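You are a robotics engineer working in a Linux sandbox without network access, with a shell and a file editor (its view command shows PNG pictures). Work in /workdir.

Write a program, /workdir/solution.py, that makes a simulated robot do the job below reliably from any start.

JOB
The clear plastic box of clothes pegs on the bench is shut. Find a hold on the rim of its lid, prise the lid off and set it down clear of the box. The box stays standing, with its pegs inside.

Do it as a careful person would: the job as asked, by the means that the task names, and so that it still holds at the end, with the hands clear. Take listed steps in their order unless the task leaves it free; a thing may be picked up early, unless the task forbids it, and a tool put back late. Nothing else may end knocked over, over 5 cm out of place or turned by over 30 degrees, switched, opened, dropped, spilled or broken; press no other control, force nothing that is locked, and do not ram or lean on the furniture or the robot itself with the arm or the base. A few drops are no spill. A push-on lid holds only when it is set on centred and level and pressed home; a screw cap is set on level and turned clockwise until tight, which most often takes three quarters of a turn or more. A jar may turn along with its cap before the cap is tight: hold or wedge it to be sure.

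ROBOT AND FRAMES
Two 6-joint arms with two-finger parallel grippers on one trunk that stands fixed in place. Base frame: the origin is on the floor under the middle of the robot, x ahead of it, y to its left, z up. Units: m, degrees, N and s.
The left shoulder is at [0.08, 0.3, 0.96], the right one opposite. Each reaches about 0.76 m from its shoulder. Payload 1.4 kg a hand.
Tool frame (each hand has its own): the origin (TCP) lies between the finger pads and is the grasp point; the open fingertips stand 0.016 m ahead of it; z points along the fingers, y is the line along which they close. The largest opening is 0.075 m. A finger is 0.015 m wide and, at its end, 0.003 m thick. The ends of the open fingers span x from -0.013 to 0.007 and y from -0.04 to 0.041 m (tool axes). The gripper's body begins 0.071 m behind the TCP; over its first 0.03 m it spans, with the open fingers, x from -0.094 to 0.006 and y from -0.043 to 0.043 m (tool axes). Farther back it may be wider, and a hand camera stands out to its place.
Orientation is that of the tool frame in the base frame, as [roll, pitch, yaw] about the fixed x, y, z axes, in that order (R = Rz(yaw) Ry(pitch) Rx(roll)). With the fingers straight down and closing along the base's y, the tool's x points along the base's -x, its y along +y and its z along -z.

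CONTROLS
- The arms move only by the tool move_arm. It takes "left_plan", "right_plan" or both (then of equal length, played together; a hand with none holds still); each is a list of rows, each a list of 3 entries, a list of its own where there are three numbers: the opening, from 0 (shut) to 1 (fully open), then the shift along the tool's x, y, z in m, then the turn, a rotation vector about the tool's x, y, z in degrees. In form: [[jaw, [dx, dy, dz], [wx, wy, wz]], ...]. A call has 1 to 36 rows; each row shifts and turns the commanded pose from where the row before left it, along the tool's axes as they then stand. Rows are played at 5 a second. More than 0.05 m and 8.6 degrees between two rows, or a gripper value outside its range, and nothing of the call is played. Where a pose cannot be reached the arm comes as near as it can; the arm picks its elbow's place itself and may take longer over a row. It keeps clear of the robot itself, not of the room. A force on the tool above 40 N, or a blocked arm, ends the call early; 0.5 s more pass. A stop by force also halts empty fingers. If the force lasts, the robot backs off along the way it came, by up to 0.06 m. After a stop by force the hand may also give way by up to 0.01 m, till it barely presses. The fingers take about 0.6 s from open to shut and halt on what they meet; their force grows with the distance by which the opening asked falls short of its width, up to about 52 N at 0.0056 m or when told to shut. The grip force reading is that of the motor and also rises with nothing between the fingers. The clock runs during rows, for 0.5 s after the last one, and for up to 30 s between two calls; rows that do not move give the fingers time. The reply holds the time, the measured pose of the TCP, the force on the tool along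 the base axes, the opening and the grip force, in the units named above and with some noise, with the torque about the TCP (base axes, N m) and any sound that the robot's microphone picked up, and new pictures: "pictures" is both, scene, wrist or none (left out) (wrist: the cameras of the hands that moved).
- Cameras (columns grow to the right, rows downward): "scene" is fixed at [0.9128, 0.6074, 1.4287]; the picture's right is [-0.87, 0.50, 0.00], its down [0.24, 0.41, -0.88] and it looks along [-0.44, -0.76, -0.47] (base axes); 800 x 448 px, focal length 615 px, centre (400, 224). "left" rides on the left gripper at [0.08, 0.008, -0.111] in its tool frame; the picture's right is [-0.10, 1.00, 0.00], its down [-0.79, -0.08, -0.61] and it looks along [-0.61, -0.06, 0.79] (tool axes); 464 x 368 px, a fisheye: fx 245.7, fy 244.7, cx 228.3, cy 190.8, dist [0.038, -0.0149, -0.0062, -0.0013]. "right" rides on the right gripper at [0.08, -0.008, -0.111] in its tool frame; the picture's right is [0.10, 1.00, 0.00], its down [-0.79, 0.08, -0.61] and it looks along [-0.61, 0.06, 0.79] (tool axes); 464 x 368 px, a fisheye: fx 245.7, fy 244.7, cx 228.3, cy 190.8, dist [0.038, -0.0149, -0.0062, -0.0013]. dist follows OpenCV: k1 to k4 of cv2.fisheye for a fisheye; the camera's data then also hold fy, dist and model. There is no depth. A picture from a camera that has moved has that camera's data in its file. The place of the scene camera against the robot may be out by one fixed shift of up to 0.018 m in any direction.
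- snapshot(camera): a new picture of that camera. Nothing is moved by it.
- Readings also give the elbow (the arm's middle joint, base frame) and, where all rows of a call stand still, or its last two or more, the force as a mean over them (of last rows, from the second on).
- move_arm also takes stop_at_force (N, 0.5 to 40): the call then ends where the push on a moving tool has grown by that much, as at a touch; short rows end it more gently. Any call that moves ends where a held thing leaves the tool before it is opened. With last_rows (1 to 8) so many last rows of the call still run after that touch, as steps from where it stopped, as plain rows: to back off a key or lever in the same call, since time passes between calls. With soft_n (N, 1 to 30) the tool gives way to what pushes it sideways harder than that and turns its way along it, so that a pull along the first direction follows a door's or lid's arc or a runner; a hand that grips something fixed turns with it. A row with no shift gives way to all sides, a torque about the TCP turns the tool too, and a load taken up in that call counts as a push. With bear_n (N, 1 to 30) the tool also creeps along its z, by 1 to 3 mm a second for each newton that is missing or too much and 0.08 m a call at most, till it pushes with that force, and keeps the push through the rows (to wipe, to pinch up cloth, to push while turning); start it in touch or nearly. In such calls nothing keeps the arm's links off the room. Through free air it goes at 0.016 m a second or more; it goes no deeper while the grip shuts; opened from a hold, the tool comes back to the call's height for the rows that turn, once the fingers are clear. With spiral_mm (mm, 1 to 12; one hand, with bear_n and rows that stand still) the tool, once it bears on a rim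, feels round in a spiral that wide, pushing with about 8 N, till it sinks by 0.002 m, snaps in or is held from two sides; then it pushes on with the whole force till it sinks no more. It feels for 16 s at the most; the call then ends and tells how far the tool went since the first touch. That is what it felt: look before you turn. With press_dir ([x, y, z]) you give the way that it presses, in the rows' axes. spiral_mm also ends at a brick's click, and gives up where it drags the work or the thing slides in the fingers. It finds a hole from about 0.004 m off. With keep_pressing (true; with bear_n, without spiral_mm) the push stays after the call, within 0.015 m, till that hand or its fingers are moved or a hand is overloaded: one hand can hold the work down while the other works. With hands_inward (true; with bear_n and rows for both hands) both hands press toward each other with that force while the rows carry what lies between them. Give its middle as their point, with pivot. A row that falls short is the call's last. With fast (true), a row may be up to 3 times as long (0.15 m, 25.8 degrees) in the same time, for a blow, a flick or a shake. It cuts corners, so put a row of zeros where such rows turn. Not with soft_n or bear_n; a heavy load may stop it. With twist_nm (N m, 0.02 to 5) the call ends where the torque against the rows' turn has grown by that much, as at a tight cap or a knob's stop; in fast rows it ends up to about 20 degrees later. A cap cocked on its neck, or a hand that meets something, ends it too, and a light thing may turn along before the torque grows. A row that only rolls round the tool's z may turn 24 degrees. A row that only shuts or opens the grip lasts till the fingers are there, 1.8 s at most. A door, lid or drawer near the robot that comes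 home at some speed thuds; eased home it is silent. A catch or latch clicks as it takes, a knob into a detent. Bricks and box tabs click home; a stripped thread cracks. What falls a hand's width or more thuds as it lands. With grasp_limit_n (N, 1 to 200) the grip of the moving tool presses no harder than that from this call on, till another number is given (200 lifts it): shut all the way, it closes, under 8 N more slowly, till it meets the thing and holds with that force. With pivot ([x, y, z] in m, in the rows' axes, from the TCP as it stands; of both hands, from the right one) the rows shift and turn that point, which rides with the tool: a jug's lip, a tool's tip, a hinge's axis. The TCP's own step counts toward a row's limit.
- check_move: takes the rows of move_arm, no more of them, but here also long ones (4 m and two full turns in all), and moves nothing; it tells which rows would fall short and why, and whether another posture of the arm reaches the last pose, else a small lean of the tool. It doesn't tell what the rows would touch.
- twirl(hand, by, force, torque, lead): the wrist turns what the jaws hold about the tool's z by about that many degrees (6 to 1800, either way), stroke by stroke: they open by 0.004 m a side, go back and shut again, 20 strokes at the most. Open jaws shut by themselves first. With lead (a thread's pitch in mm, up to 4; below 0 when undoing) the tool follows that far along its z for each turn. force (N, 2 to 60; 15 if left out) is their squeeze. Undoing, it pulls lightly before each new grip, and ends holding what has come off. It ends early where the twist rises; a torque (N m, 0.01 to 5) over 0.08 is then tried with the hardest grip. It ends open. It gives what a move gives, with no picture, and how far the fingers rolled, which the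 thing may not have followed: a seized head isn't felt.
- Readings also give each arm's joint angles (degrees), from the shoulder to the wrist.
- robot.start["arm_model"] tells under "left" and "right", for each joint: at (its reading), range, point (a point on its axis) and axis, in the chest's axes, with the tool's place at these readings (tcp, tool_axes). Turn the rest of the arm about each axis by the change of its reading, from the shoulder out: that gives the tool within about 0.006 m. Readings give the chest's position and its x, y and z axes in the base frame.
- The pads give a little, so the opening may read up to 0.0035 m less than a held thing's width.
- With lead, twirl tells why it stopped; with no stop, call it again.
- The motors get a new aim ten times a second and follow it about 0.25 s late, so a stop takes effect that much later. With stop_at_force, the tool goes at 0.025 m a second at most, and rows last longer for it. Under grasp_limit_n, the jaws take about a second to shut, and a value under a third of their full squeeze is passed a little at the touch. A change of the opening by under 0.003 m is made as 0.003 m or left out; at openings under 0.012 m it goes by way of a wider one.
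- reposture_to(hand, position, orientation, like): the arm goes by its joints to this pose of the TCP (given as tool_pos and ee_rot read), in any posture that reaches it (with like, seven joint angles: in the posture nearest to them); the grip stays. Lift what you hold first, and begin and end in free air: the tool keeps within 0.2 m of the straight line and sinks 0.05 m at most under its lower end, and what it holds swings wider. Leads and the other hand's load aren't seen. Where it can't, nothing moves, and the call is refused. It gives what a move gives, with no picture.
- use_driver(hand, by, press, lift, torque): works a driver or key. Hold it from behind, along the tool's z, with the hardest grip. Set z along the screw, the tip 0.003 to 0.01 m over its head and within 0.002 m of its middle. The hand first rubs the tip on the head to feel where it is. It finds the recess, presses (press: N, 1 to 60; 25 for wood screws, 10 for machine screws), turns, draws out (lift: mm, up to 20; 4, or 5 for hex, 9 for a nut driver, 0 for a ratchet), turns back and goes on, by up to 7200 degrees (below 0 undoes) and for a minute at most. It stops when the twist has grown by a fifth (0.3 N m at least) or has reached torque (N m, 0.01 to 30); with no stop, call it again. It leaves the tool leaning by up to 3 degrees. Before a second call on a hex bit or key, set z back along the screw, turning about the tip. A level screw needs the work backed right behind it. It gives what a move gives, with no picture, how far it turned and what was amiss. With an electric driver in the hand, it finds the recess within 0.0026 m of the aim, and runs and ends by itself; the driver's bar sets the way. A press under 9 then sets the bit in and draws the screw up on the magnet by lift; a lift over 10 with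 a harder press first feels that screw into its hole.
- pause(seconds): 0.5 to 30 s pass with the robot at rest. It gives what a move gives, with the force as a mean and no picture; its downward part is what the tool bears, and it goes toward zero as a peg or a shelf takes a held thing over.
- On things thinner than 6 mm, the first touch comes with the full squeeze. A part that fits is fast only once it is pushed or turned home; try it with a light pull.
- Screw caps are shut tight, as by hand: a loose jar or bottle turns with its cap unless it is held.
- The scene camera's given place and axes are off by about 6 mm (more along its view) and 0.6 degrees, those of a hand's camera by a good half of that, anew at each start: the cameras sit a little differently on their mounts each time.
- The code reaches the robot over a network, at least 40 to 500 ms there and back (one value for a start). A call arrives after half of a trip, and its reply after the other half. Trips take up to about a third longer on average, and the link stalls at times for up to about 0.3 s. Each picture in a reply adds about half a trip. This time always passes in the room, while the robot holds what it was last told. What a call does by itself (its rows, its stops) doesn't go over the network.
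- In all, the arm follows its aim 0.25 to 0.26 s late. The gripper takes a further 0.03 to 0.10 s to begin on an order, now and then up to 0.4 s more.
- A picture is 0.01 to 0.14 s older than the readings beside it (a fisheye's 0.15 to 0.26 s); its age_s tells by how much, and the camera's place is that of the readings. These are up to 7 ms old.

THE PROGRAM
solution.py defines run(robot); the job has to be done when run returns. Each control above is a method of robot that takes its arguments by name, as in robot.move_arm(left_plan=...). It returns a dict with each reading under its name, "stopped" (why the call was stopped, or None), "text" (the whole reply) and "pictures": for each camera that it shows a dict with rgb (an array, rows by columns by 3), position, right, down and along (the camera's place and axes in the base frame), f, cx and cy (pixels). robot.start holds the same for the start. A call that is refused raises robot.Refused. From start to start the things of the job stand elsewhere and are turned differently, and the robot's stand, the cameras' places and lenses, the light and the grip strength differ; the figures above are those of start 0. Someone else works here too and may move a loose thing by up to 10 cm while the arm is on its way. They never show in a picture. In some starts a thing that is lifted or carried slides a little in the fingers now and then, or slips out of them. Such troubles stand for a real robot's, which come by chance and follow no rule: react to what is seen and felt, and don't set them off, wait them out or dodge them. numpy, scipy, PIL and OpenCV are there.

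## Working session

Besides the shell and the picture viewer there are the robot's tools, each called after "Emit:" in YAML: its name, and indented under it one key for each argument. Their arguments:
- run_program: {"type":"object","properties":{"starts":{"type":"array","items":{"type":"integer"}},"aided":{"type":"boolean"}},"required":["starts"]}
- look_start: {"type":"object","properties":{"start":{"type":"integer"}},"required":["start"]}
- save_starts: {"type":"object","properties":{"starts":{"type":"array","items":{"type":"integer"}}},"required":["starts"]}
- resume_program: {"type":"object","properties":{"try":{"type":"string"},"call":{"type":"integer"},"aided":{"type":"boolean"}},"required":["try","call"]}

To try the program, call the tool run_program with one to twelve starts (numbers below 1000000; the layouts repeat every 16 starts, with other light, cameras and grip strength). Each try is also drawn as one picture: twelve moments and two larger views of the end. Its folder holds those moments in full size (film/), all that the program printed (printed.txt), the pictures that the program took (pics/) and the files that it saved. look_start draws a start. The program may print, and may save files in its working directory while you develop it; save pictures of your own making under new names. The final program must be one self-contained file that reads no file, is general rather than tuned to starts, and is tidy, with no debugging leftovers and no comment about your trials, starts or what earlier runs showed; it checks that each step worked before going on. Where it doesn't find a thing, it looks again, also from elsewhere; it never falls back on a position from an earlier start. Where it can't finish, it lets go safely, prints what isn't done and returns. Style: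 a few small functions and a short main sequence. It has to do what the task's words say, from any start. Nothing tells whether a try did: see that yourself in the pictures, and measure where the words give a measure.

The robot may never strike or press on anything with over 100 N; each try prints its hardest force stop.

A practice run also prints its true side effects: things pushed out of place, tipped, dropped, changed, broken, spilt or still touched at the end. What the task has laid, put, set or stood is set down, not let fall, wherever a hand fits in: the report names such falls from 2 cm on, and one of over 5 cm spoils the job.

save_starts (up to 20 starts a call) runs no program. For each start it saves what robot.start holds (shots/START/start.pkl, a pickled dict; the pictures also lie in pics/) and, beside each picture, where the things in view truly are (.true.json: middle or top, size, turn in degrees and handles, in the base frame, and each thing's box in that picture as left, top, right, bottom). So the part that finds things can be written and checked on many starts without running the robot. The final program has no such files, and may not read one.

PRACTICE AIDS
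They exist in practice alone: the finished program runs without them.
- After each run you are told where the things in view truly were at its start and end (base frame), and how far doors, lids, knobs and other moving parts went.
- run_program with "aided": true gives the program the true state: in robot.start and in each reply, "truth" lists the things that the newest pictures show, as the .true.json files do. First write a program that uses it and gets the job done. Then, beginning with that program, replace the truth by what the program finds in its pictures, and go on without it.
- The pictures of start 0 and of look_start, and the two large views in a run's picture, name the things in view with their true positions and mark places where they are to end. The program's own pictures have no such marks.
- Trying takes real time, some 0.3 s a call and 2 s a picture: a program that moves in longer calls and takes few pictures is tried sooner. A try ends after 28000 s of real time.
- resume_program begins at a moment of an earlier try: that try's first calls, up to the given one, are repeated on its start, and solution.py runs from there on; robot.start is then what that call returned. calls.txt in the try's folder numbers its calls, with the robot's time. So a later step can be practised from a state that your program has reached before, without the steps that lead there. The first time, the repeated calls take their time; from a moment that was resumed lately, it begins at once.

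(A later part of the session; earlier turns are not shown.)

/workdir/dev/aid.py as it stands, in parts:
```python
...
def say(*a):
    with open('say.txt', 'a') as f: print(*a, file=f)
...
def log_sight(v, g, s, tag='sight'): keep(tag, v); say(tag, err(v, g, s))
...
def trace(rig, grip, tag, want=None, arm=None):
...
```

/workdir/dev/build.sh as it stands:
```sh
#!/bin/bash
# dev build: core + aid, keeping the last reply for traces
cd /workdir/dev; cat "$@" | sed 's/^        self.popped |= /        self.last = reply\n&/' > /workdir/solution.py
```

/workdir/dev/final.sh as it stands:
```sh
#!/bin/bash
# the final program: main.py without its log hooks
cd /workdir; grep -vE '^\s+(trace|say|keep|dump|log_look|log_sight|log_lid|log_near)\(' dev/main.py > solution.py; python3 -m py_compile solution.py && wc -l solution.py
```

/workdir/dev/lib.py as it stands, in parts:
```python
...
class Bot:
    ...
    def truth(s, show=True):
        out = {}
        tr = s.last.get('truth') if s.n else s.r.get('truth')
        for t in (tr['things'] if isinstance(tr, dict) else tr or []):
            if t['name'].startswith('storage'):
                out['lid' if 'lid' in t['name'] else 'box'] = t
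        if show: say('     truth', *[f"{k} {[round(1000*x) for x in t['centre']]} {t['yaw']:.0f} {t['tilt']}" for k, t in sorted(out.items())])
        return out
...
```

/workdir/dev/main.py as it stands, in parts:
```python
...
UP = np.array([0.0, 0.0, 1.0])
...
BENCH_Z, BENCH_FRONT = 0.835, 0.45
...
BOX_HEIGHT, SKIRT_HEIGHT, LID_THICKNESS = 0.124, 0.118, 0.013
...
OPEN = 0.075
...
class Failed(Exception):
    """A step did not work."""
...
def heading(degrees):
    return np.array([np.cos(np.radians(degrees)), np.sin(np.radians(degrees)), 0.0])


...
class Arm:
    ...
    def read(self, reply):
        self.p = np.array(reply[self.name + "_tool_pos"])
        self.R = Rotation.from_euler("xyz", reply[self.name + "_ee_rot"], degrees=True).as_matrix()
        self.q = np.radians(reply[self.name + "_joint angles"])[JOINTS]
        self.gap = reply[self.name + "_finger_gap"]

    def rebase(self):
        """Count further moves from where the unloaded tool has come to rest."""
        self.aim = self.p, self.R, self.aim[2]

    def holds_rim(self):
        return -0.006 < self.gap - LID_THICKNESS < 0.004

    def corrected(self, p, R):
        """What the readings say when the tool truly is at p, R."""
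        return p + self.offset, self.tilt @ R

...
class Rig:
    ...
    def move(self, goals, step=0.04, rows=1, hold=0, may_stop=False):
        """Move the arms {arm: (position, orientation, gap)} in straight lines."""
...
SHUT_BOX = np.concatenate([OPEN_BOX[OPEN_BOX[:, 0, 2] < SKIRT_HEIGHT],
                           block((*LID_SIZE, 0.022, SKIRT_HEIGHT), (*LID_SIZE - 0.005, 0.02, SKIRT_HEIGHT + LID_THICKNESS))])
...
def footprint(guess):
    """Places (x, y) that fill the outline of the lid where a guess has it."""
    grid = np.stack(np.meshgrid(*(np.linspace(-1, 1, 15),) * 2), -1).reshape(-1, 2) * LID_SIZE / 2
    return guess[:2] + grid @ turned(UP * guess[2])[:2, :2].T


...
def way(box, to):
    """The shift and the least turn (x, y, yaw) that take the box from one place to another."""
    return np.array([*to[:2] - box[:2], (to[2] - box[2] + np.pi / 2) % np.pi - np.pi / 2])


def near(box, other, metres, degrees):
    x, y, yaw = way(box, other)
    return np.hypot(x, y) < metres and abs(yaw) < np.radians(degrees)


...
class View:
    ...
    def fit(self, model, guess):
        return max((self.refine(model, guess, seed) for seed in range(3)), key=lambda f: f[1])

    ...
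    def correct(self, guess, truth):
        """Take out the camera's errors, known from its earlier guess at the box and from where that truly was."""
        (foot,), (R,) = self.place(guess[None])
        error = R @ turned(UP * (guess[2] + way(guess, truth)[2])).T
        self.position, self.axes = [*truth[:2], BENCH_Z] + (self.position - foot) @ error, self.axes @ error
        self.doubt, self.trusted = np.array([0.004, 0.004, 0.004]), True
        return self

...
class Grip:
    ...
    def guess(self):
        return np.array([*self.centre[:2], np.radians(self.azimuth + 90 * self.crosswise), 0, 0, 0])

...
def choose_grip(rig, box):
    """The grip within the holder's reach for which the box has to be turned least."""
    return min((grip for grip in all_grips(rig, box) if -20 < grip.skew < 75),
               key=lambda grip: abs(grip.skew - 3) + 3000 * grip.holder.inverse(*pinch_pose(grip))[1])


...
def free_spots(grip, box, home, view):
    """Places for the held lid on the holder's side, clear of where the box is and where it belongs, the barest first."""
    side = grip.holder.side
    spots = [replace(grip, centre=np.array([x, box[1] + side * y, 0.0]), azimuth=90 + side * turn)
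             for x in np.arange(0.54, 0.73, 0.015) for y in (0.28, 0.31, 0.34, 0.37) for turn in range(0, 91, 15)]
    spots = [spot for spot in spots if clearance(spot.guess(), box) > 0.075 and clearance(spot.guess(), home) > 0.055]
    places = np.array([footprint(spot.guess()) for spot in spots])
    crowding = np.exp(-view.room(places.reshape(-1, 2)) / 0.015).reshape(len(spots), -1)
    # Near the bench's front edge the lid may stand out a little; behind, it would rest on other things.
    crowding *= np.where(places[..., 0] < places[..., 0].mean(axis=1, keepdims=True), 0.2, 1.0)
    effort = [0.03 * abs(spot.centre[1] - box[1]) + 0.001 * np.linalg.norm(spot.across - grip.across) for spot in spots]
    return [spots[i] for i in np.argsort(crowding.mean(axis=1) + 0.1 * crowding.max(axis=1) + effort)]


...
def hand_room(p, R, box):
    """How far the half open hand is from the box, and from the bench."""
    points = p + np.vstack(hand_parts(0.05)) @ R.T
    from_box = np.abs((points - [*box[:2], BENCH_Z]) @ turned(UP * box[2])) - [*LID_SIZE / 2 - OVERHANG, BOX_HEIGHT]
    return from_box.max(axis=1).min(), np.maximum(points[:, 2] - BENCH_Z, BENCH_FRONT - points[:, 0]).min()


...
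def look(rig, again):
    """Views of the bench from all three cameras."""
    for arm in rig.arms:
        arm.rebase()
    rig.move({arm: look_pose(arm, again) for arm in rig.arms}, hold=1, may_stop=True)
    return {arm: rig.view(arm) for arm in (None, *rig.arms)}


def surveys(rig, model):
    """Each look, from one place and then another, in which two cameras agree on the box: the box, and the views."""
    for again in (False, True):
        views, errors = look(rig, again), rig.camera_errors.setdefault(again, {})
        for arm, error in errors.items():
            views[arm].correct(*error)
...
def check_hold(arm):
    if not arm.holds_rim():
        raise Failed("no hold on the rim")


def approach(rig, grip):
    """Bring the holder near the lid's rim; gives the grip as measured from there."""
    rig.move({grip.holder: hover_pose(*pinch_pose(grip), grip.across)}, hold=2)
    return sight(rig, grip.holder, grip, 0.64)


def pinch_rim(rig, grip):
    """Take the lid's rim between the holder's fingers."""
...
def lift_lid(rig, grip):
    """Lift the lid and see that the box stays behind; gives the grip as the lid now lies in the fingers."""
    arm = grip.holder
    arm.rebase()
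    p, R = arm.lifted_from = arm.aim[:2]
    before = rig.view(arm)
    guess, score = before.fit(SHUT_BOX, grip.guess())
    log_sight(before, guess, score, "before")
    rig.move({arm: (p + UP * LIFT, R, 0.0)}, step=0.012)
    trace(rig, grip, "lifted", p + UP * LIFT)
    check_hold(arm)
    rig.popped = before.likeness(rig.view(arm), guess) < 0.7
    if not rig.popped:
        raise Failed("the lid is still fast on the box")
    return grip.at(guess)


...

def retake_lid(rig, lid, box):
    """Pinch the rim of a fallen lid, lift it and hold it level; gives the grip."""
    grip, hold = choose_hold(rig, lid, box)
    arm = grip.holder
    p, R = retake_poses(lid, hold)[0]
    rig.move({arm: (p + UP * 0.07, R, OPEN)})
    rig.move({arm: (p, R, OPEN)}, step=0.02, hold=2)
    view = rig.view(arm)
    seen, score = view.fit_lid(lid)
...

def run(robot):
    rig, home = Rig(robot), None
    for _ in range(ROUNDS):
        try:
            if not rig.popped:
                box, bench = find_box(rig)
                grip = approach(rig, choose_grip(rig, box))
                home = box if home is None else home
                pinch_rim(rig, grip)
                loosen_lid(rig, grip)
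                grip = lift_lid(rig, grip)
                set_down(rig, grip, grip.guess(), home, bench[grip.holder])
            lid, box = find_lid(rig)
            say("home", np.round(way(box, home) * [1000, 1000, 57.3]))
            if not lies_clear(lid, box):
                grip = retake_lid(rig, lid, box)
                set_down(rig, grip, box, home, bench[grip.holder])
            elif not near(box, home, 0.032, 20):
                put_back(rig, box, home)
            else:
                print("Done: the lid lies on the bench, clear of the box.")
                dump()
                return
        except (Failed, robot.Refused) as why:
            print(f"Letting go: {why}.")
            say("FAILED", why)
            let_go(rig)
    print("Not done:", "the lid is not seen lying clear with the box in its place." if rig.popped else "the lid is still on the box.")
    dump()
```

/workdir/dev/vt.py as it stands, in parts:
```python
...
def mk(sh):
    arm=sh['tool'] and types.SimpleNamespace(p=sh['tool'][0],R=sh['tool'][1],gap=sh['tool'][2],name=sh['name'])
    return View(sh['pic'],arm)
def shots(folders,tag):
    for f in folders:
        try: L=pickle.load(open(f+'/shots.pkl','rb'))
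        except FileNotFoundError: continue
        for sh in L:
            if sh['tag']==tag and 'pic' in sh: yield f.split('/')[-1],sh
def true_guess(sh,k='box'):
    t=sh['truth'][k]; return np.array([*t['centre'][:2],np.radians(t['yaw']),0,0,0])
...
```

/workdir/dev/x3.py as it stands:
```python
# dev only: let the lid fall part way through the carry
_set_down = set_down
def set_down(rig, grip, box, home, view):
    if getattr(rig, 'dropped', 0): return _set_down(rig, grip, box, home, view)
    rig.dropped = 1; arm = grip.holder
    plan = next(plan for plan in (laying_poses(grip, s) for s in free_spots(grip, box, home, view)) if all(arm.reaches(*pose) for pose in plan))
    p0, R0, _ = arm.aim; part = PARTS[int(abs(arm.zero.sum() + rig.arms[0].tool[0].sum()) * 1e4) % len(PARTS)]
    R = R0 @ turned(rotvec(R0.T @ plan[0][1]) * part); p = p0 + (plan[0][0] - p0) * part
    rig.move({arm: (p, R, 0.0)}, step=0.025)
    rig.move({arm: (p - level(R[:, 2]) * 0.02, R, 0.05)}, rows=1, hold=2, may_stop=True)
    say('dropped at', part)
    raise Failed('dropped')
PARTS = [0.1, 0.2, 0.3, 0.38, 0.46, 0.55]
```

```bash
cd /workdir && python3 - <<'E'
s=open('dev/main.py').read()
def rep(a,b):
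    global s
    assert s.count(a)==1,(s.count(a),a)
    s=s.replace(a,b)
rep('''        return -0.006 < self.gap - LID_THICKNESS < 0.004
''','''        return -0.006 < self.gap - LID_THICKNESS < 0.004

    def holds_wall(self):
        return 0.001 < self.gap < 0.006
''')
rep('''def retake_lid(rig, lid, box):''','''def bite(rig, arm, places, R, gap, holds):
    """Shut the fingers at one place after another, until they have a hold."""
    arm.rebase()
    for p in places:
        rig.move({arm: (*arm.aim[:2], gap)})
        rig.move({arm: (p, R, gap)}, step=0.012, hold=1)
        rig.move({arm: (p, R, 0.0)}, rows=5)
        say("bite", round(arm.gap * 1000, 1))
        if holds():
            return
    raise Failed("the fingers shut on nothing")


def retake_lid(rig, lid, box):''')
rep('''    arm.rebase()
    for deeper in (0.008, 0.028):
        rig.move({arm: (*arm.aim[:2], 0.05)})
        rig.move({arm: (p + R[:, 2] * deeper, R, 0.05)}, step=0.012, hold=1)
        rig.move({arm: (*arm.aim[:2], 0.0)}, rows=4)
        trace(rig, grip, "retaken", arm.aim[0])
        if arm.holds_rim():
            break
    check_hold(arm)
''','''    bite(rig, arm, (p + R[:, 2] * 0.008, p + R[:, 2] * 0.028), R, 0.05, arm.holds_rim)
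''')
rep('''    arm.rebase()
    rig.move({arm: (p, R, OPEN)}, step=0.012)
    rig.move({arm: (p, R, 0.0)}, rows=5)
    trace(''','''    bite(rig, arm, (p, p - UP * 0.018), R, OPEN, arm.holds_wall)
    trace(''')
rep('''                grip = approach(rig, choose_grip(rig, box))
                home = box if home is None else home
                pinch_rim(rig, grip)
''','''                grip = approach(rig, choose_grip(rig, box))
                pinch_rim(rig, grip)
                home = box if home is None else home
''')
rep('''    guess, score = before.fit(SHUT_BOX, grip.guess())
    log_sight(before, guess, score, "before")
''','''    guess = before.fit(SHUT_BOX, grip.guess())[0]
    log_sight(before, guess, 0, "before")
''')
open('dev/main.py','w').write(s)
E
cat > dev/t31.py <<'E'
# what does the close sight make of a box that is not where the look had it?
from vt import *
from multiprocessing import Pool
def one(a):
    f,sh=a; v=mk(sh); g0=true_guess(sh); ref,s0=v.fit(SHUT_BOX,g0); rng=np.random.default_rng(abs(hash(f))%1000); out=[]
    for d in (0.02,0.035,0.05,0.07,0.1):
        for k in range(2):
            g=g0.copy(); g[:2]+=d*heading(rng.uniform(0,360))[:2]; g[2]+=rng.normal()*0.1
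            e,s=v.fit(SHUT_BOX,g)
            ok=s>=0.64 and np.linalg.norm(e[:2]-g[:2])<=0.05
            wrong=np.linalg.norm(e[:2]-ref[:2])
            out.append('rej' if not ok else 'ok' if wrong<0.012 else f'BAD{wrong*1000:.0f}/s{s:.2f}')
    return f,round(s0,2),out
if __name__=='__main__':
    seen=set(); A=[]
    for f,sh in shots(sorted(glob.glob('runs/03[4789]_*')),'sight'):
        if f not in seen and 'box' in sh['truth']: seen.add(f); A.append((f,sh))
    with Pool(2) as p:
        for r in p.map(one,A[:16]): print(r[0],r[1],*r[2])
E
time OMP_NUM_THREADS=1 python3 dev/t31.py
```

```text
034_start15 0.78 ok ok ok ok ok ok rej rej rej rej
034_start17 0.81 ok ok ok ok rej rej rej rej rej rej
034_start19 0.8 ok ok ok ok rej rej rej rej rej rej
034_start2 0.77 ok ok ok ok rej ok rej rej rej rej
034_start24 0.86 ok ok ok ok rej ok rej rej rej rej
034_start27 0.83 ok ok rej rej rej ok rej rej rej rej
037_start20000 0.8 ok ok ok ok rej ok rej rej rej rej
037_start20009 0.79 ok ok ok ok ok rej rej rej rej rej
037_start21 0.75 ok ok ok ok rej rej rej rej rej rej
037_start9 0.82 ok ok ok ok ok rej rej rej rej rej
038_start20000 0.8 ok ok rej rej rej rej rej rej rej rej
038_start21 0.74 ok ok ok ok ok rej rej rej rej rej
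038_start23 0.84 ok ok ok ok rej rej rej rej rej rej
038_start30 0.88 ok ok ok ok rej ok rej rej rej rej
038_start9 0.82 ok ok ok ok ok ok rej rej rej rej
039_start20009 0.8 ok ok ok ok ok rej rej rej rej rej
real	0m39.732s
user	1m17.133s
sys	0m0.137s
```

```bash
cd /workdir && cat > dev/t32.py <<'E'
# close sight against the fused look
from vt import *
import main
from multiprocessing import Pool
main.log_look=lambda *a:None
def one(f):
    L=[sh for _,sh in shots([f],'look')][:3]; S=[sh for _,sh in shots([f],'sight')]
    if not S: return None
    rig=types.SimpleNamespace(camera_errors={})
    main.look=lambda rig,again: {sh['name']:mk(sh) for sh in L} if not again else (_ for _ in ()).throw(Failed())
    try: box=next(surveys(rig,SHUT_BOX))[0]
    except Failed: return f,None
    g,s=mk(S[0]).fit(SHUT_BOX,np.r_[box,0,0,0]); w=way(box,g)
    return f,(round(np.hypot(*w[:2])*1000),round(np.degrees(w[2]),1),round(s,2))
if __name__=='__main__':
    F=sorted(glob.glob('runs/03[02456]_*'))
    with Pool(2) as p: R=[r for r in p.map(one,F) if r]
    print([r for r in R if r[1] is None]); R=[r for r in R if r[1]]
    print(sorted(r[1][0] for r in R)); print(sorted(abs(r[1][1]) for r in R)[-8:]); print(sorted(r[1][2] for r in R)[:10])
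E
time OMP_NUM_THREADS=1 python3 dev/t32.py
```

```text
[]
[2, 3, 3, 4, 4, 4, 5, 6, 7, 7, 8, 8, 9, 9, 9, 9, 9, 10, 10, 10, 10, 10, 10, 11, 11, 11, 12, 12, 12, 14, 14, 16, 17, 17, 19, 19, 19, 21, 21, 28]
[np.float64(1.9), np.float64(2.1), np.float64(2.4), np.float64(2.6), np.float64(3.7), np.float64(3.7), np.float64(4.4), np.float64(6.3)]
[np.float64(0.75), np.float64(0.76), np.float64(0.77), np.float64(0.78), np.float64(0.78), np.float64(0.78), np.float64(0.79), np.float64(0.8), np.float64(0.8), np.float64(0.8)]
real	1m46.956s
user	3m22.294s
sys	0m7.104s
```

```bash
cd /workdir && python3 - <<'E'
s=open('dev/main.py').read()
def rep(a,b):
    global s
    assert s.count(a)==1,(s.count(a),a)
    s=s.replace(a,b)
rep('''                home = box if home is None else home
''','''                if home is None:
                    home = box if near(box, grip.guess(), 0.03, 12) else grip.guess()[:3]
''')
rep('''            if not rig.popped:
                box, bench''','''            if home is None or not rig.popped:
                box, bench''')
rep('''    places = np.array([footprint(spot.guess()) for spot in spots])
''','''    if not spots:
        return []
    places = np.array([footprint(spot.guess()) for spot in spots])
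''')
open('dev/main.py','w').write(s)
E
dev/build.sh main.py aid.py x3.py && python3 -m py_compile solution.py
```

```text
(no output)
```

Emit:
run_program:
  starts: [15,2,27,6,8]
  aided: true

```text
start 15: the program ran to its end; ended at 104 s after 60 calls; force stops 0; side effects: none; picture: runs/040_start15/film.png
truly, at the start (base frame, m): storage box middle [0.56, 0.026, 0.897], turned 0.0 degrees; peg jaw middle [0.509, 0.079, 0.844], turned to -0.0 degrees (shut 0.0, open 14.0); clothes peg middle [0.514, 0.075, 0.844], turned 93.0 degrees; peg jaw middle [0.533, 0.073, 0.844], turned to -0.0 degrees (shut 0.0, open 14.0); clothes peg middle [0.538, 0.069, 0.844], turned 91.0 degrees; peg jaw middle [0.557, 0.076, 0.844], turned to -0.0 degrees (shut 0.0, open 14.0); clothes peg middle [0.562, 0.072, 0.844], turned 89.0 degrees; peg jaw middle [0.581, 0.079, 0.844], turned to -0.0 degrees (shut 0.0, open 14.0); clothes peg middle [0.586, 0.075, 0.844], turned 87.0 degrees; peg jaw middle [0.508, -0.018, 0.844], turned to -0.0 degrees (shut 0.0, open 14.0); clothes peg middle [0.514, -0.023, 0.844], turned 87.0 degrees; peg jaw middle [0.605, 0.073, 0.844], turned to -0.0 degrees (shut 0.0, open 14.0); clothes peg middle [0.61, 0.068, 0.844], turned 85.0 degrees; peg jaw middle [0.532, -0.016, 0.844], turned to -0.0 degrees (shut 0.0, open 14.0); clothes peg middle [0.538, -0.02, 0.844], turned 93.0 degrees; storage box lid middle [0.56, 0.026, 0.96], turned 0.0 degrees
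truly, at the end (base frame, m): storage box middle [0.553, 0.029, 0.897], turned 2.0 degrees; storage box lid middle [0.634, -0.312, 0.842], turned -31.0 degrees; peg jaw middle [0.5, 0.08, 0.844], turned to -0.0 degrees (shut 0.0, open 14.0); clothes peg middle [0.506, 0.076, 0.844], turned 95.0 degrees; peg jaw middle [0.524, 0.075, 0.844], turned to -0.0 degrees (shut 0.0, open 14.0); clothes peg middle [0.53, 0.071, 0.844], turned 93.0 degrees; peg jaw middle [0.548, 0.079, 0.844], turned to -0.0 degrees (shut 0.0, open 14.0); clothes peg middle [0.554, 0.075, 0.844], turned 91.0 degrees; peg jaw middle [0.572, 0.083, 0.844], turned to -0.0 degrees (shut 0.0, open 14.0); clothes peg middle [0.578, 0.079, 0.844], turned 89.0 degrees; peg jaw middle [0.597, 0.078, 0.844], turned to -0.0 degrees (shut 0.0, open 14.0); clothes peg middle [0.602, 0.073, 0.844], turned 87.0 degrees; peg jaw middle [0.503, -0.017, 0.844], turned to -0.0 degrees (shut 0.0, open 14.0); clothes peg middle [0.509, -0.022, 0.844], turned 89.0 degrees; peg jaw middle [0.527, -0.014, 0.844], turned to -0.0 degrees (shut 0.0, open 14.0)
truly, parts that move: peg jaw turns from 0 (shut) to 14 (open) degrees: -0 at the start, -0 to -0 on the way, -0 at the end; peg jaw turns from 0 (shut) to 14 (open) degrees: -0 at the start, -0 to -0 on the way, -0 at the end; peg jaw turns from 0 (shut) to 14 (open) degrees: -0 at the start, -0 to -0 on the way, -0 at the end; peg jaw turns from 0 (shut) to 14 (open) degrees: -0 at the start, -0 to -0 on the way, -0 at the end; peg jaw turns from 0 (shut) to 14 (open) degrees: -0 at the start, -0 to -0 on the way, -0 at the end; peg jaw turns from 0 (shut) to 14 (open) degrees: -0 at the start, -0 to -0 on the way, -0 at the end; peg jaw turns from 0 (shut) to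 14 (open) degrees: -0 at the start, -0 to -0 on the way, -0 at the end; peg jaw turns from 0 (shut) to 14 (open) degrees: -0 at the start, -0 to -0 on the way, -0 at the end
Letting go: dropped.
Done: the lid lies on the bench, clear of the box.

start 2: the program ran to its end; ended at 112 s after 61 calls; force stops 0; side effects: none; picture: runs/040_start2/film.png
truly, at the start (base frame, m): storage box middle [0.59, 0.149, 0.897], turned 104.0 degrees; clothes peg middle [0.537, 0.188, 0.844], turned -171.0 degrees; peg jaw middle [0.533, 0.181, 0.844], turned to -0.0 degrees (shut 0.0, open 14.0); clothes peg middle [0.536, 0.163, 0.844], turned -169.0 degrees; peg jaw middle [0.533, 0.157, 0.844], turned to -0.0 degrees (shut 0.0, open 14.0); clothes peg middle [0.545, 0.14, 0.844], turned -167.0 degrees; peg jaw middle [0.542, 0.134, 0.844], turned to -0.0 degrees (shut 0.0, open 14.0); clothes peg middle [0.554, 0.118, 0.844], turned -165.0 degrees; clothes peg middle [0.623, 0.209, 0.844], turned -169.0 degrees; peg jaw middle [0.551, 0.111, 0.844], turned to -0.0 degrees (shut 0.0, open 14.0); peg jaw middle [0.619, 0.203, 0.844], turned to -0.0 degrees (shut 0.0, open 14.0); storage box lid middle [0.59, 0.149, 0.96], turned 104.0 degrees; clothes peg middle [0.553, 0.093, 0.844], turned -163.0 degrees; clothes peg middle [0.632, 0.186, 0.844], turned -167.0 degrees; peg jaw middle [0.628, 0.18, 0.844], turned to -0.0 degrees (shut 0.0, open 14.0); peg jaw middle [0.551, 0.086, 0.844], turned to -0.0 degrees (shut 0.0, open 14.0)
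truly, at the end (base frame, m): storage box middle [0.585, 0.15, 0.897], turned 106.0 degrees; clothes peg middle [0.53, 0.189, 0.844], turned -170.0 degrees; peg jaw middle [0.526, 0.183, 0.844], turned to -0.0 degrees (shut 0.0, open 14.0); clothes peg middle [0.531, 0.164, 0.844], turned -167.0 degrees; peg jaw middle [0.527, 0.158, 0.844], turned to -0.0 degrees (shut 0.0, open 14.0); clothes peg middle [0.54, 0.142, 0.844], turned -166.0 degrees; peg jaw middle [0.537, 0.135, 0.844], turned to -0.0 degrees (shut 0.0, open 14.0); clothes peg middle [0.617, 0.214, 0.844], turned -167.0 degrees; peg jaw middle [0.613, 0.207, 0.844], turned to -0.0 degrees (shut 0.0, open 14.0); clothes peg middle [0.55, 0.119, 0.844], turned -163.0 degrees; peg jaw middle [0.547, 0.113, 0.844], turned to -0.0 degrees (shut 0.0, open 14.0); clothes peg middle [0.626, 0.191, 0.844], turned -165.0 degrees; storage box lid middle [0.563, -0.134, 0.842], turned 1.0 degrees; peg jaw middle [0.623, 0.185, 0.844], turned to -0.0 degrees (shut 0.0, open 14.0); clothes peg middle [0.55, 0.094, 0.844], turned -162.0 degrees; clothes peg middle [0.627, 0.166, 0.844], turned -162.0 degrees
truly, parts that move: peg jaw turns from 0 (shut) to 14 (open) degrees: -0 at the start, -0 to -0 on the way, -0 at the end; peg jaw turns from 0 (shut) to 14 (open) degrees: -0 at the start, -0 to -0 on the way, -0 at the end; peg jaw turns from 0 (shut) to 14 (open) degrees: -0 at the start, -0 to -0 on the way, -0 at the end; peg jaw turns from 0 (shut) to 14 (open) degrees: -0 at the start, -0 to -0 on the way, -0 at the end; peg jaw turns from 0 (shut) to 14 (open) degrees: -0 at the start, -0 to -0 on the way, -0 at the end; peg jaw turns from 0 (shut) to 14 (open) degrees: -0 at the start, -0 to -0 on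 the way, -0 at the end; peg jaw turns from 0 (shut) to 14 (open) degrees: -0 at the start, -0 to -0 on the way, -0 at the end; peg jaw turns from 0 (shut) to 14 (open) degrees: -0 at the start, -0 to -0 on the way, -0 at the end
Letting go: dropped.
Done: the lid lies on the bench, clear of the box.

start 27: the program ran to its end; ended at 133 s after 66 calls; force stops 0; side effects: none; picture: runs/040_start27/film.png
truly, at the start (base frame, m): storage box middle [0.663, -0.084, 0.897], turned -87.0 degrees; clothes peg middle [0.619, -0.136, 0.844], turned 0.0 degrees; peg jaw middle [0.624, -0.131, 0.844], turned to -0.0 degrees (shut 0.0, open 14.0); clothes peg middle [0.615, -0.112, 0.844], turned 2.0 degrees; peg jaw middle [0.619, -0.107, 0.844], turned to -0.0 degrees (shut 0.0, open 14.0); clothes peg middle [0.62, -0.088, 0.844], turned 4.0 degrees; peg jaw middle [0.624, -0.082, 0.844], turned to -0.0 degrees (shut 0.0, open 14.0); clothes peg middle [0.616, -0.064, 0.844], turned 6.0 degrees; peg jaw middle [0.62, -0.058, 0.844], turned to -0.0 degrees (shut 0.0, open 14.0); clothes peg middle [0.612, -0.04, 0.844], turned -1.0 degrees; peg jaw middle [0.616, -0.035, 0.844], turned to -0.0 degrees (shut 0.0, open 14.0); storage box lid middle [0.663, -0.084, 0.96], turned -87.0 degrees; clothes peg middle [0.708, -0.132, 0.844], turned -2.0 degrees; peg jaw middle [0.713, -0.127, 0.844], turned to -0.0 degrees (shut 0.0, open 14.0); clothes peg middle [0.713, -0.108, 0.844], turned 0.0 degrees; peg jaw middle [0.717, -0.103, 0.844], turned to -0.0 degrees (shut 0.0, open 14.0)
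truly, at the end (base frame, m): storage box middle [0.648, -0.087, 0.897], turned -93.0 degrees; storage box lid middle [0.666, -0.34, 0.842], turned -97.0 degrees; clothes peg middle [0.599, -0.136, 0.844], turned -6.0 degrees; peg jaw middle [0.604, -0.131, 0.844], turned to -0.0 degrees (shut 0.0, open 14.0); clothes peg middle [0.598, -0.111, 0.844], turned -4.0 degrees; peg jaw middle [0.602, -0.106, 0.844], turned to -0.0 degrees (shut 0.0, open 14.0); clothes peg middle [0.605, -0.088, 0.844], turned -1.0 degrees; peg jaw middle [0.61, -0.082, 0.844], turned to -0.0 degrees (shut 0.0, open 14.0); clothes peg middle [0.604, -0.063, 0.844], turned 0.0 degrees; peg jaw middle [0.608, -0.058, 0.844], turned to -0.0 degrees (shut 0.0, open 14.0)
truly, parts that move: peg jaw turns from 0 (shut) to 14 (open) degrees: -0 at the start, -0 to -0 on the way, -0 at the end; peg jaw turns from 0 (shut) to 14 (open) degrees: -0 at the start, -0 to -0 on the way, -0 at the end; peg jaw turns from 0 (shut) to 14 (open) degrees: -0 at the start, -0 to -0 on the way, -0 at the end; peg jaw turns from 0 (shut) to 14 (open) degrees: -0 at the start, -0 to -0 on the way, -0 at the end; peg jaw turns from 0 (shut) to 14 (open) degrees: -0 at the start, -0 to -0 on the way, -0 at the end; peg jaw turns from 0 (shut) to 14 (open) degrees: -0 at the start, -0 to -0 on the way, -0 at the end; peg jaw turns from 0 (shut) to 14 (open) degrees: -0 at the start, -0 to -0 on the way, -0 at the end; peg jaw turns from 0 (shut) to 14 (open) degrees: -0 at the start, -0 to -0 on the way, -0 at the end
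Letting go: dropped.
Done: the lid lies on the bench, clear of the box.

start 6: the program ran to its end; ended at 105 s after 62 calls; force stops 0; side effects: none; picture: runs/040_start6/film.png
truly, at the start (base frame, m): storage box middle [0.601, -0.016, 0.897], turned -70.0 degrees; clothes peg middle [0.575, -0.079, 0.844], turned 18.0 degrees; peg jaw middle [0.578, -0.073, 0.844], turned to -0.0 degrees (shut 0.0, open 14.0); clothes peg middle [0.564, -0.057, 0.844], turned 20.0 degrees; peg jaw middle [0.566, -0.051, 0.844], turned to -0.0 degrees (shut 0.0, open 14.0); peg jaw middle [0.542, 0.017, 0.844], turned to -0.0 degrees (shut 0.0, open 14.0); clothes peg middle [0.561, -0.033, 0.844], turned 22.0 degrees; peg jaw middle [0.563, -0.026, 0.844], turned to -0.0 degrees (shut 0.0, open 14.0); clothes peg middle [0.539, 0.01, 0.844], turned 17.0 degrees; clothes peg middle [0.55, -0.011, 0.844], turned 24.0 degrees; peg jaw middle [0.552, -0.004, 0.844], turned to -0.0 degrees (shut 0.0, open 14.0); peg jaw middle [0.633, 0.051, 0.844], turned to -0.0 degrees (shut 0.0, open 14.0); clothes peg middle [0.631, 0.044, 0.844], turned 23.0 degrees; storage box lid middle [0.601, -0.016, 0.96], turned -70.0 degrees; peg jaw middle [0.636, 0.026, 0.844], turned to -0.0 degrees (shut 0.0, open 14.0); clothes peg middle [0.658, -0.048, 0.844], turned 15.0 degrees
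truly, at the end (base frame, m): storage box middle [0.595, -0.023, 0.897], turned -81.0 degrees; storage box lid middle [0.588, 0.297, 0.842], turned -8.0 degrees; clothes peg middle [0.558, -0.081, 0.844], turned 7.0 degrees; peg jaw middle [0.562, -0.076, 0.844], turned to -0.0 degrees (shut 0.0, open 14.0); clothes peg middle [0.551, -0.058, 0.844], turned 9.0 degrees; peg jaw middle [0.555, -0.052, 0.844], turned to -0.0 degrees (shut 0.0, open 14.0); clothes peg middle [0.553, -0.032, 0.844], turned 11.0 degrees
truly, parts that move: peg jaw turns from 0 (shut) to 14 (open) degrees: -0 at the start, -0 to -0 on the way, -0 at the end; peg jaw turns from 0 (shut) to 14 (open) degrees: -0 at the start, -0 to -0 on the way, -0 at the end; peg jaw turns from 0 (shut) to 14 (open) degrees: -0 at the start, -0 to -0 on the way, -0 at the end; peg jaw turns from 0 (shut) to 14 (open) degrees: -0 at the start, -0 to -0 on the way, -0 at the end; peg jaw turns from 0 (shut) to 14 (open) degrees: -0 at the start, -0 to -0 on the way, -0 at the end; peg jaw turns from 0 (shut) to 14 (open) degrees: -0 at the start, -0 to -0 on the way, -0 at the end; peg jaw turns from 0 (shut) to 14 (open) degrees: -0 at the start, -0 to -0 on the way, -0 at the end; peg jaw turns from 0 (shut) to 14 (open) degrees: -0 at the start, -0 to -0 on the way, -0 at the end
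Letting go: dropped.
Done: the lid lies on the bench, clear of the box.

start 8: the program ran to its end; ended at 79 s after 43 calls; force stops 0; side effects: none; picture: runs/040_start8/film.png
truly, at the start (base frame, m): storage box middle [0.581, 0.037, 0.897], turned -166.0 degrees; clothes peg middle [0.521, 0.07, 0.844], turned -79.0 degrees; peg jaw middle [0.527, 0.067, 0.844], turned to -0.0 degrees (shut 0.0, open 14.0); clothes peg middle [0.544, 0.079, 0.844], turned -77.0 degrees; peg jaw middle [0.551, 0.075, 0.844], turned to -0.0 degrees (shut 0.0, open 14.0); clothes peg middle [0.569, 0.078, 0.844], turned -75.0 degrees; peg jaw middle [0.575, 0.075, 0.844], turned to -0.0 degrees (shut 0.0, open 14.0); clothes peg middle [0.592, 0.087, 0.844], turned -73.0 degrees; peg jaw middle [0.598, 0.084, 0.844], turned to -0.0 degrees (shut 0.0, open 14.0); clothes peg middle [0.614, 0.096, 0.844], turned -80.0 degrees; peg jaw middle [0.62, 0.092, 0.844], turned to -0.0 degrees (shut 0.0, open 14.0); clothes peg middle [0.542, -0.016, 0.844], turned -81.0 degrees; peg jaw middle [0.548, -0.02, 0.844], turned to -0.0 degrees (shut 0.0, open 14.0); clothes peg middle [0.567, -0.017, 0.844], turned -79.0 degrees; storage box lid middle [0.581, 0.037, 0.96], turned -166.0 degrees; peg jaw middle [0.573, -0.02, 0.844], turned to -0.0 degrees (shut 0.0, open 14.0)
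truly, at the end (base frame, m): storage box middle [0.564, 0.034, 0.897], turned 180.0 degrees; storage box lid middle [0.664, 0.286, 0.849], turned 63.0 degrees; clothes peg middle [0.512, 0.081, 0.844], turned -93.0 degrees; peg jaw middle [0.517, 0.076, 0.844], turned to -0.0 degrees (shut 0.0, open 14.0); clothes peg middle [0.536, 0.084, 0.844], turned -90.0 degrees; peg jaw middle [0.541, 0.08, 0.844], turned to -0.0 degrees (shut 0.0, open 14.0); clothes peg middle [0.561, 0.077, 0.844], turned -89.0 degrees; peg jaw middle [0.566, 0.073, 0.844], turned to -0.0 degrees (shut 0.0, open 14.0); clothes peg middle [0.579, 0.079, 0.844], turned -87.0 degrees; peg jaw middle [0.585, 0.075, 0.844], turned to -0.0 degrees (shut 0.0, open 14.0); clothes peg middle [0.604, 0.082, 0.844], turned -93.0 degrees; peg jaw middle [0.61, 0.077, 0.844], turned to -0.0 degrees (shut 0.0, open 14.0); clothes peg middle [0.511, -0.01, 0.844], turned -95.0 degrees; peg jaw middle [0.516, -0.015, 0.844], turned to -0.0 degrees (shut 0.0, open 14.0); clothes peg middle [0.537, -0.016, 0.844], turned -93.0 degrees; peg jaw middle [0.542, -0.021, 0.844], turned to -0.0 degrees (shut 0.0, open 14.0)
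truly, parts that move: peg jaw turns from 0 (shut) to 14 (open) degrees: -0 at the start, -0 to -0 on the way, -0 at the end; peg jaw turns from 0 (shut) to 14 (open) degrees: -0 at the start, -0 to -0 on the way, -0 at the end; peg jaw turns from 0 (shut) to 14 (open) degrees: -0 at the start, -0 to -0 on the way, -0 at the end; peg jaw turns from 0 (shut) to 14 (open) degrees: -0 at the start, -0 to -0 on the way, -0 at the end; peg jaw turns from 0 (shut) to 14 (open) degrees: -0 at the start, -0 to -0 on the way, -0 at the end; peg jaw turns from 0 (shut) to 14 (open) degrees: -0 at the start, -0 to -0 on the way, -0 at the end; peg jaw turns from 0 (shut) to 14 (open) degrees: -0 at the start, -0 to -0 on the way, -0 at the end; peg jaw turns from 0 (shut) to 14 (open) degrees: -0 at the start, -0 to -0 on the way, -0 at the end
Letting go: dropped.
Done: the lid lies on the bench, clear of the box.
```

```bash
cd /workdir && python3 - <<'E'
s=open('dev/main.py').read()
def rep(a,b):
    global s
    assert s.count(a)==1,(s.count(a),a)
    s=s.replace(a,b)
rep('''def run(robot):
''','''def run(robot):
    """Take the lid off and lay it down; then look, and put right what is amiss. home is where the box was found."""
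''')
open('dev/main.py','w').write(s)
E
cp dev/main.py dev/main_041.py; dev/final.sh; grep -nE 'trace|say\(|keep\(|dump|log_|open\(|truth|pickle|start [0-9]' solution.py; awk 'length>130' solution.py | wc -l; python3 - <<'E'
import ast
src=open('/workdir/solution.py').read(); t=ast.parse(src)
names=[n.id for n in ast.walk(t) if isinstance(n,ast.Name) and isinstance(n.ctx,ast.Load)]+[n.attr for n in ast.walk(t) if isinstance(n,ast.Attribute)]
for n in ast.walk(t):
    if isinstance(n,(ast.FunctionDef,ast.ClassDef)) and n.name not in names and not n.name.startswith('__'): print('unused def',n.name)
    if isinstance(n,ast.FunctionDef):
        st={m.id for m in ast.walk(n) if isinstance(m,ast.Name) and isinstance(m.ctx,ast.Store)}|{a.arg for a in n.args.args}
        ld={m.id for m in ast.walk(n) if isinstance(m,ast.Name) and isinstance(m.ctx,ast.Load)}
        if st-ld-{'_','self'}: print(n.name,'unused',st-ld-{'_','self'})
for n in t.body:
    if isinstance(n,ast.Assign):
        for m in ast.walk(n):
            if isinstance(m,ast.Name) and isinstance(m.ctx,ast.Store) and m.id not in names: print('unused const',m.id)
E
```

```text
899 solution.py
366:    def correct(self, guess, truth):
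369:        error = R @ turned(UP * (guess[2] + way(guess, truth)[2])).T
370:        self.position, self.axes = [*truth[:2], BENCH_Z] + (self.position - foot) @ error, self.axes @ error
2
```

```bash
cd /workdir && python3 - <<'E'
s=open('dev/main.py').read()
def rep(a,b):
    global s
    assert s.count(a)==1,(s.count(a),a)
    s=s.replace(a,b)
rep('def correct(self, guess, truth):','def correct(self, guess, box):')
rep("known from its earlier guess at the box and from where that truly was.","known from its earlier guess at the box and from where all the cameras had it.")
rep('way(guess, truth)','way(guess, box)')
rep('[*truth[:2], BENCH_Z]','[*box[:2], BENCH_Z]')
open('dev/main.py','w').write(s)
E
cp dev/main.py dev/main_041.py; dev/final.sh; awk 'length>125{print FILENAME": "FNR": "length}' solution.py
```

```text
899 solution.py
solution.py: 86: 130
solution.py: 222: 126
solution.py: 265: 127
solution.py: 344: 128
solution.py: 389: 132
solution.py: 587: 128
solution.py: 700: 129
solution.py: 797: 127
solution.py: 899: 134
```

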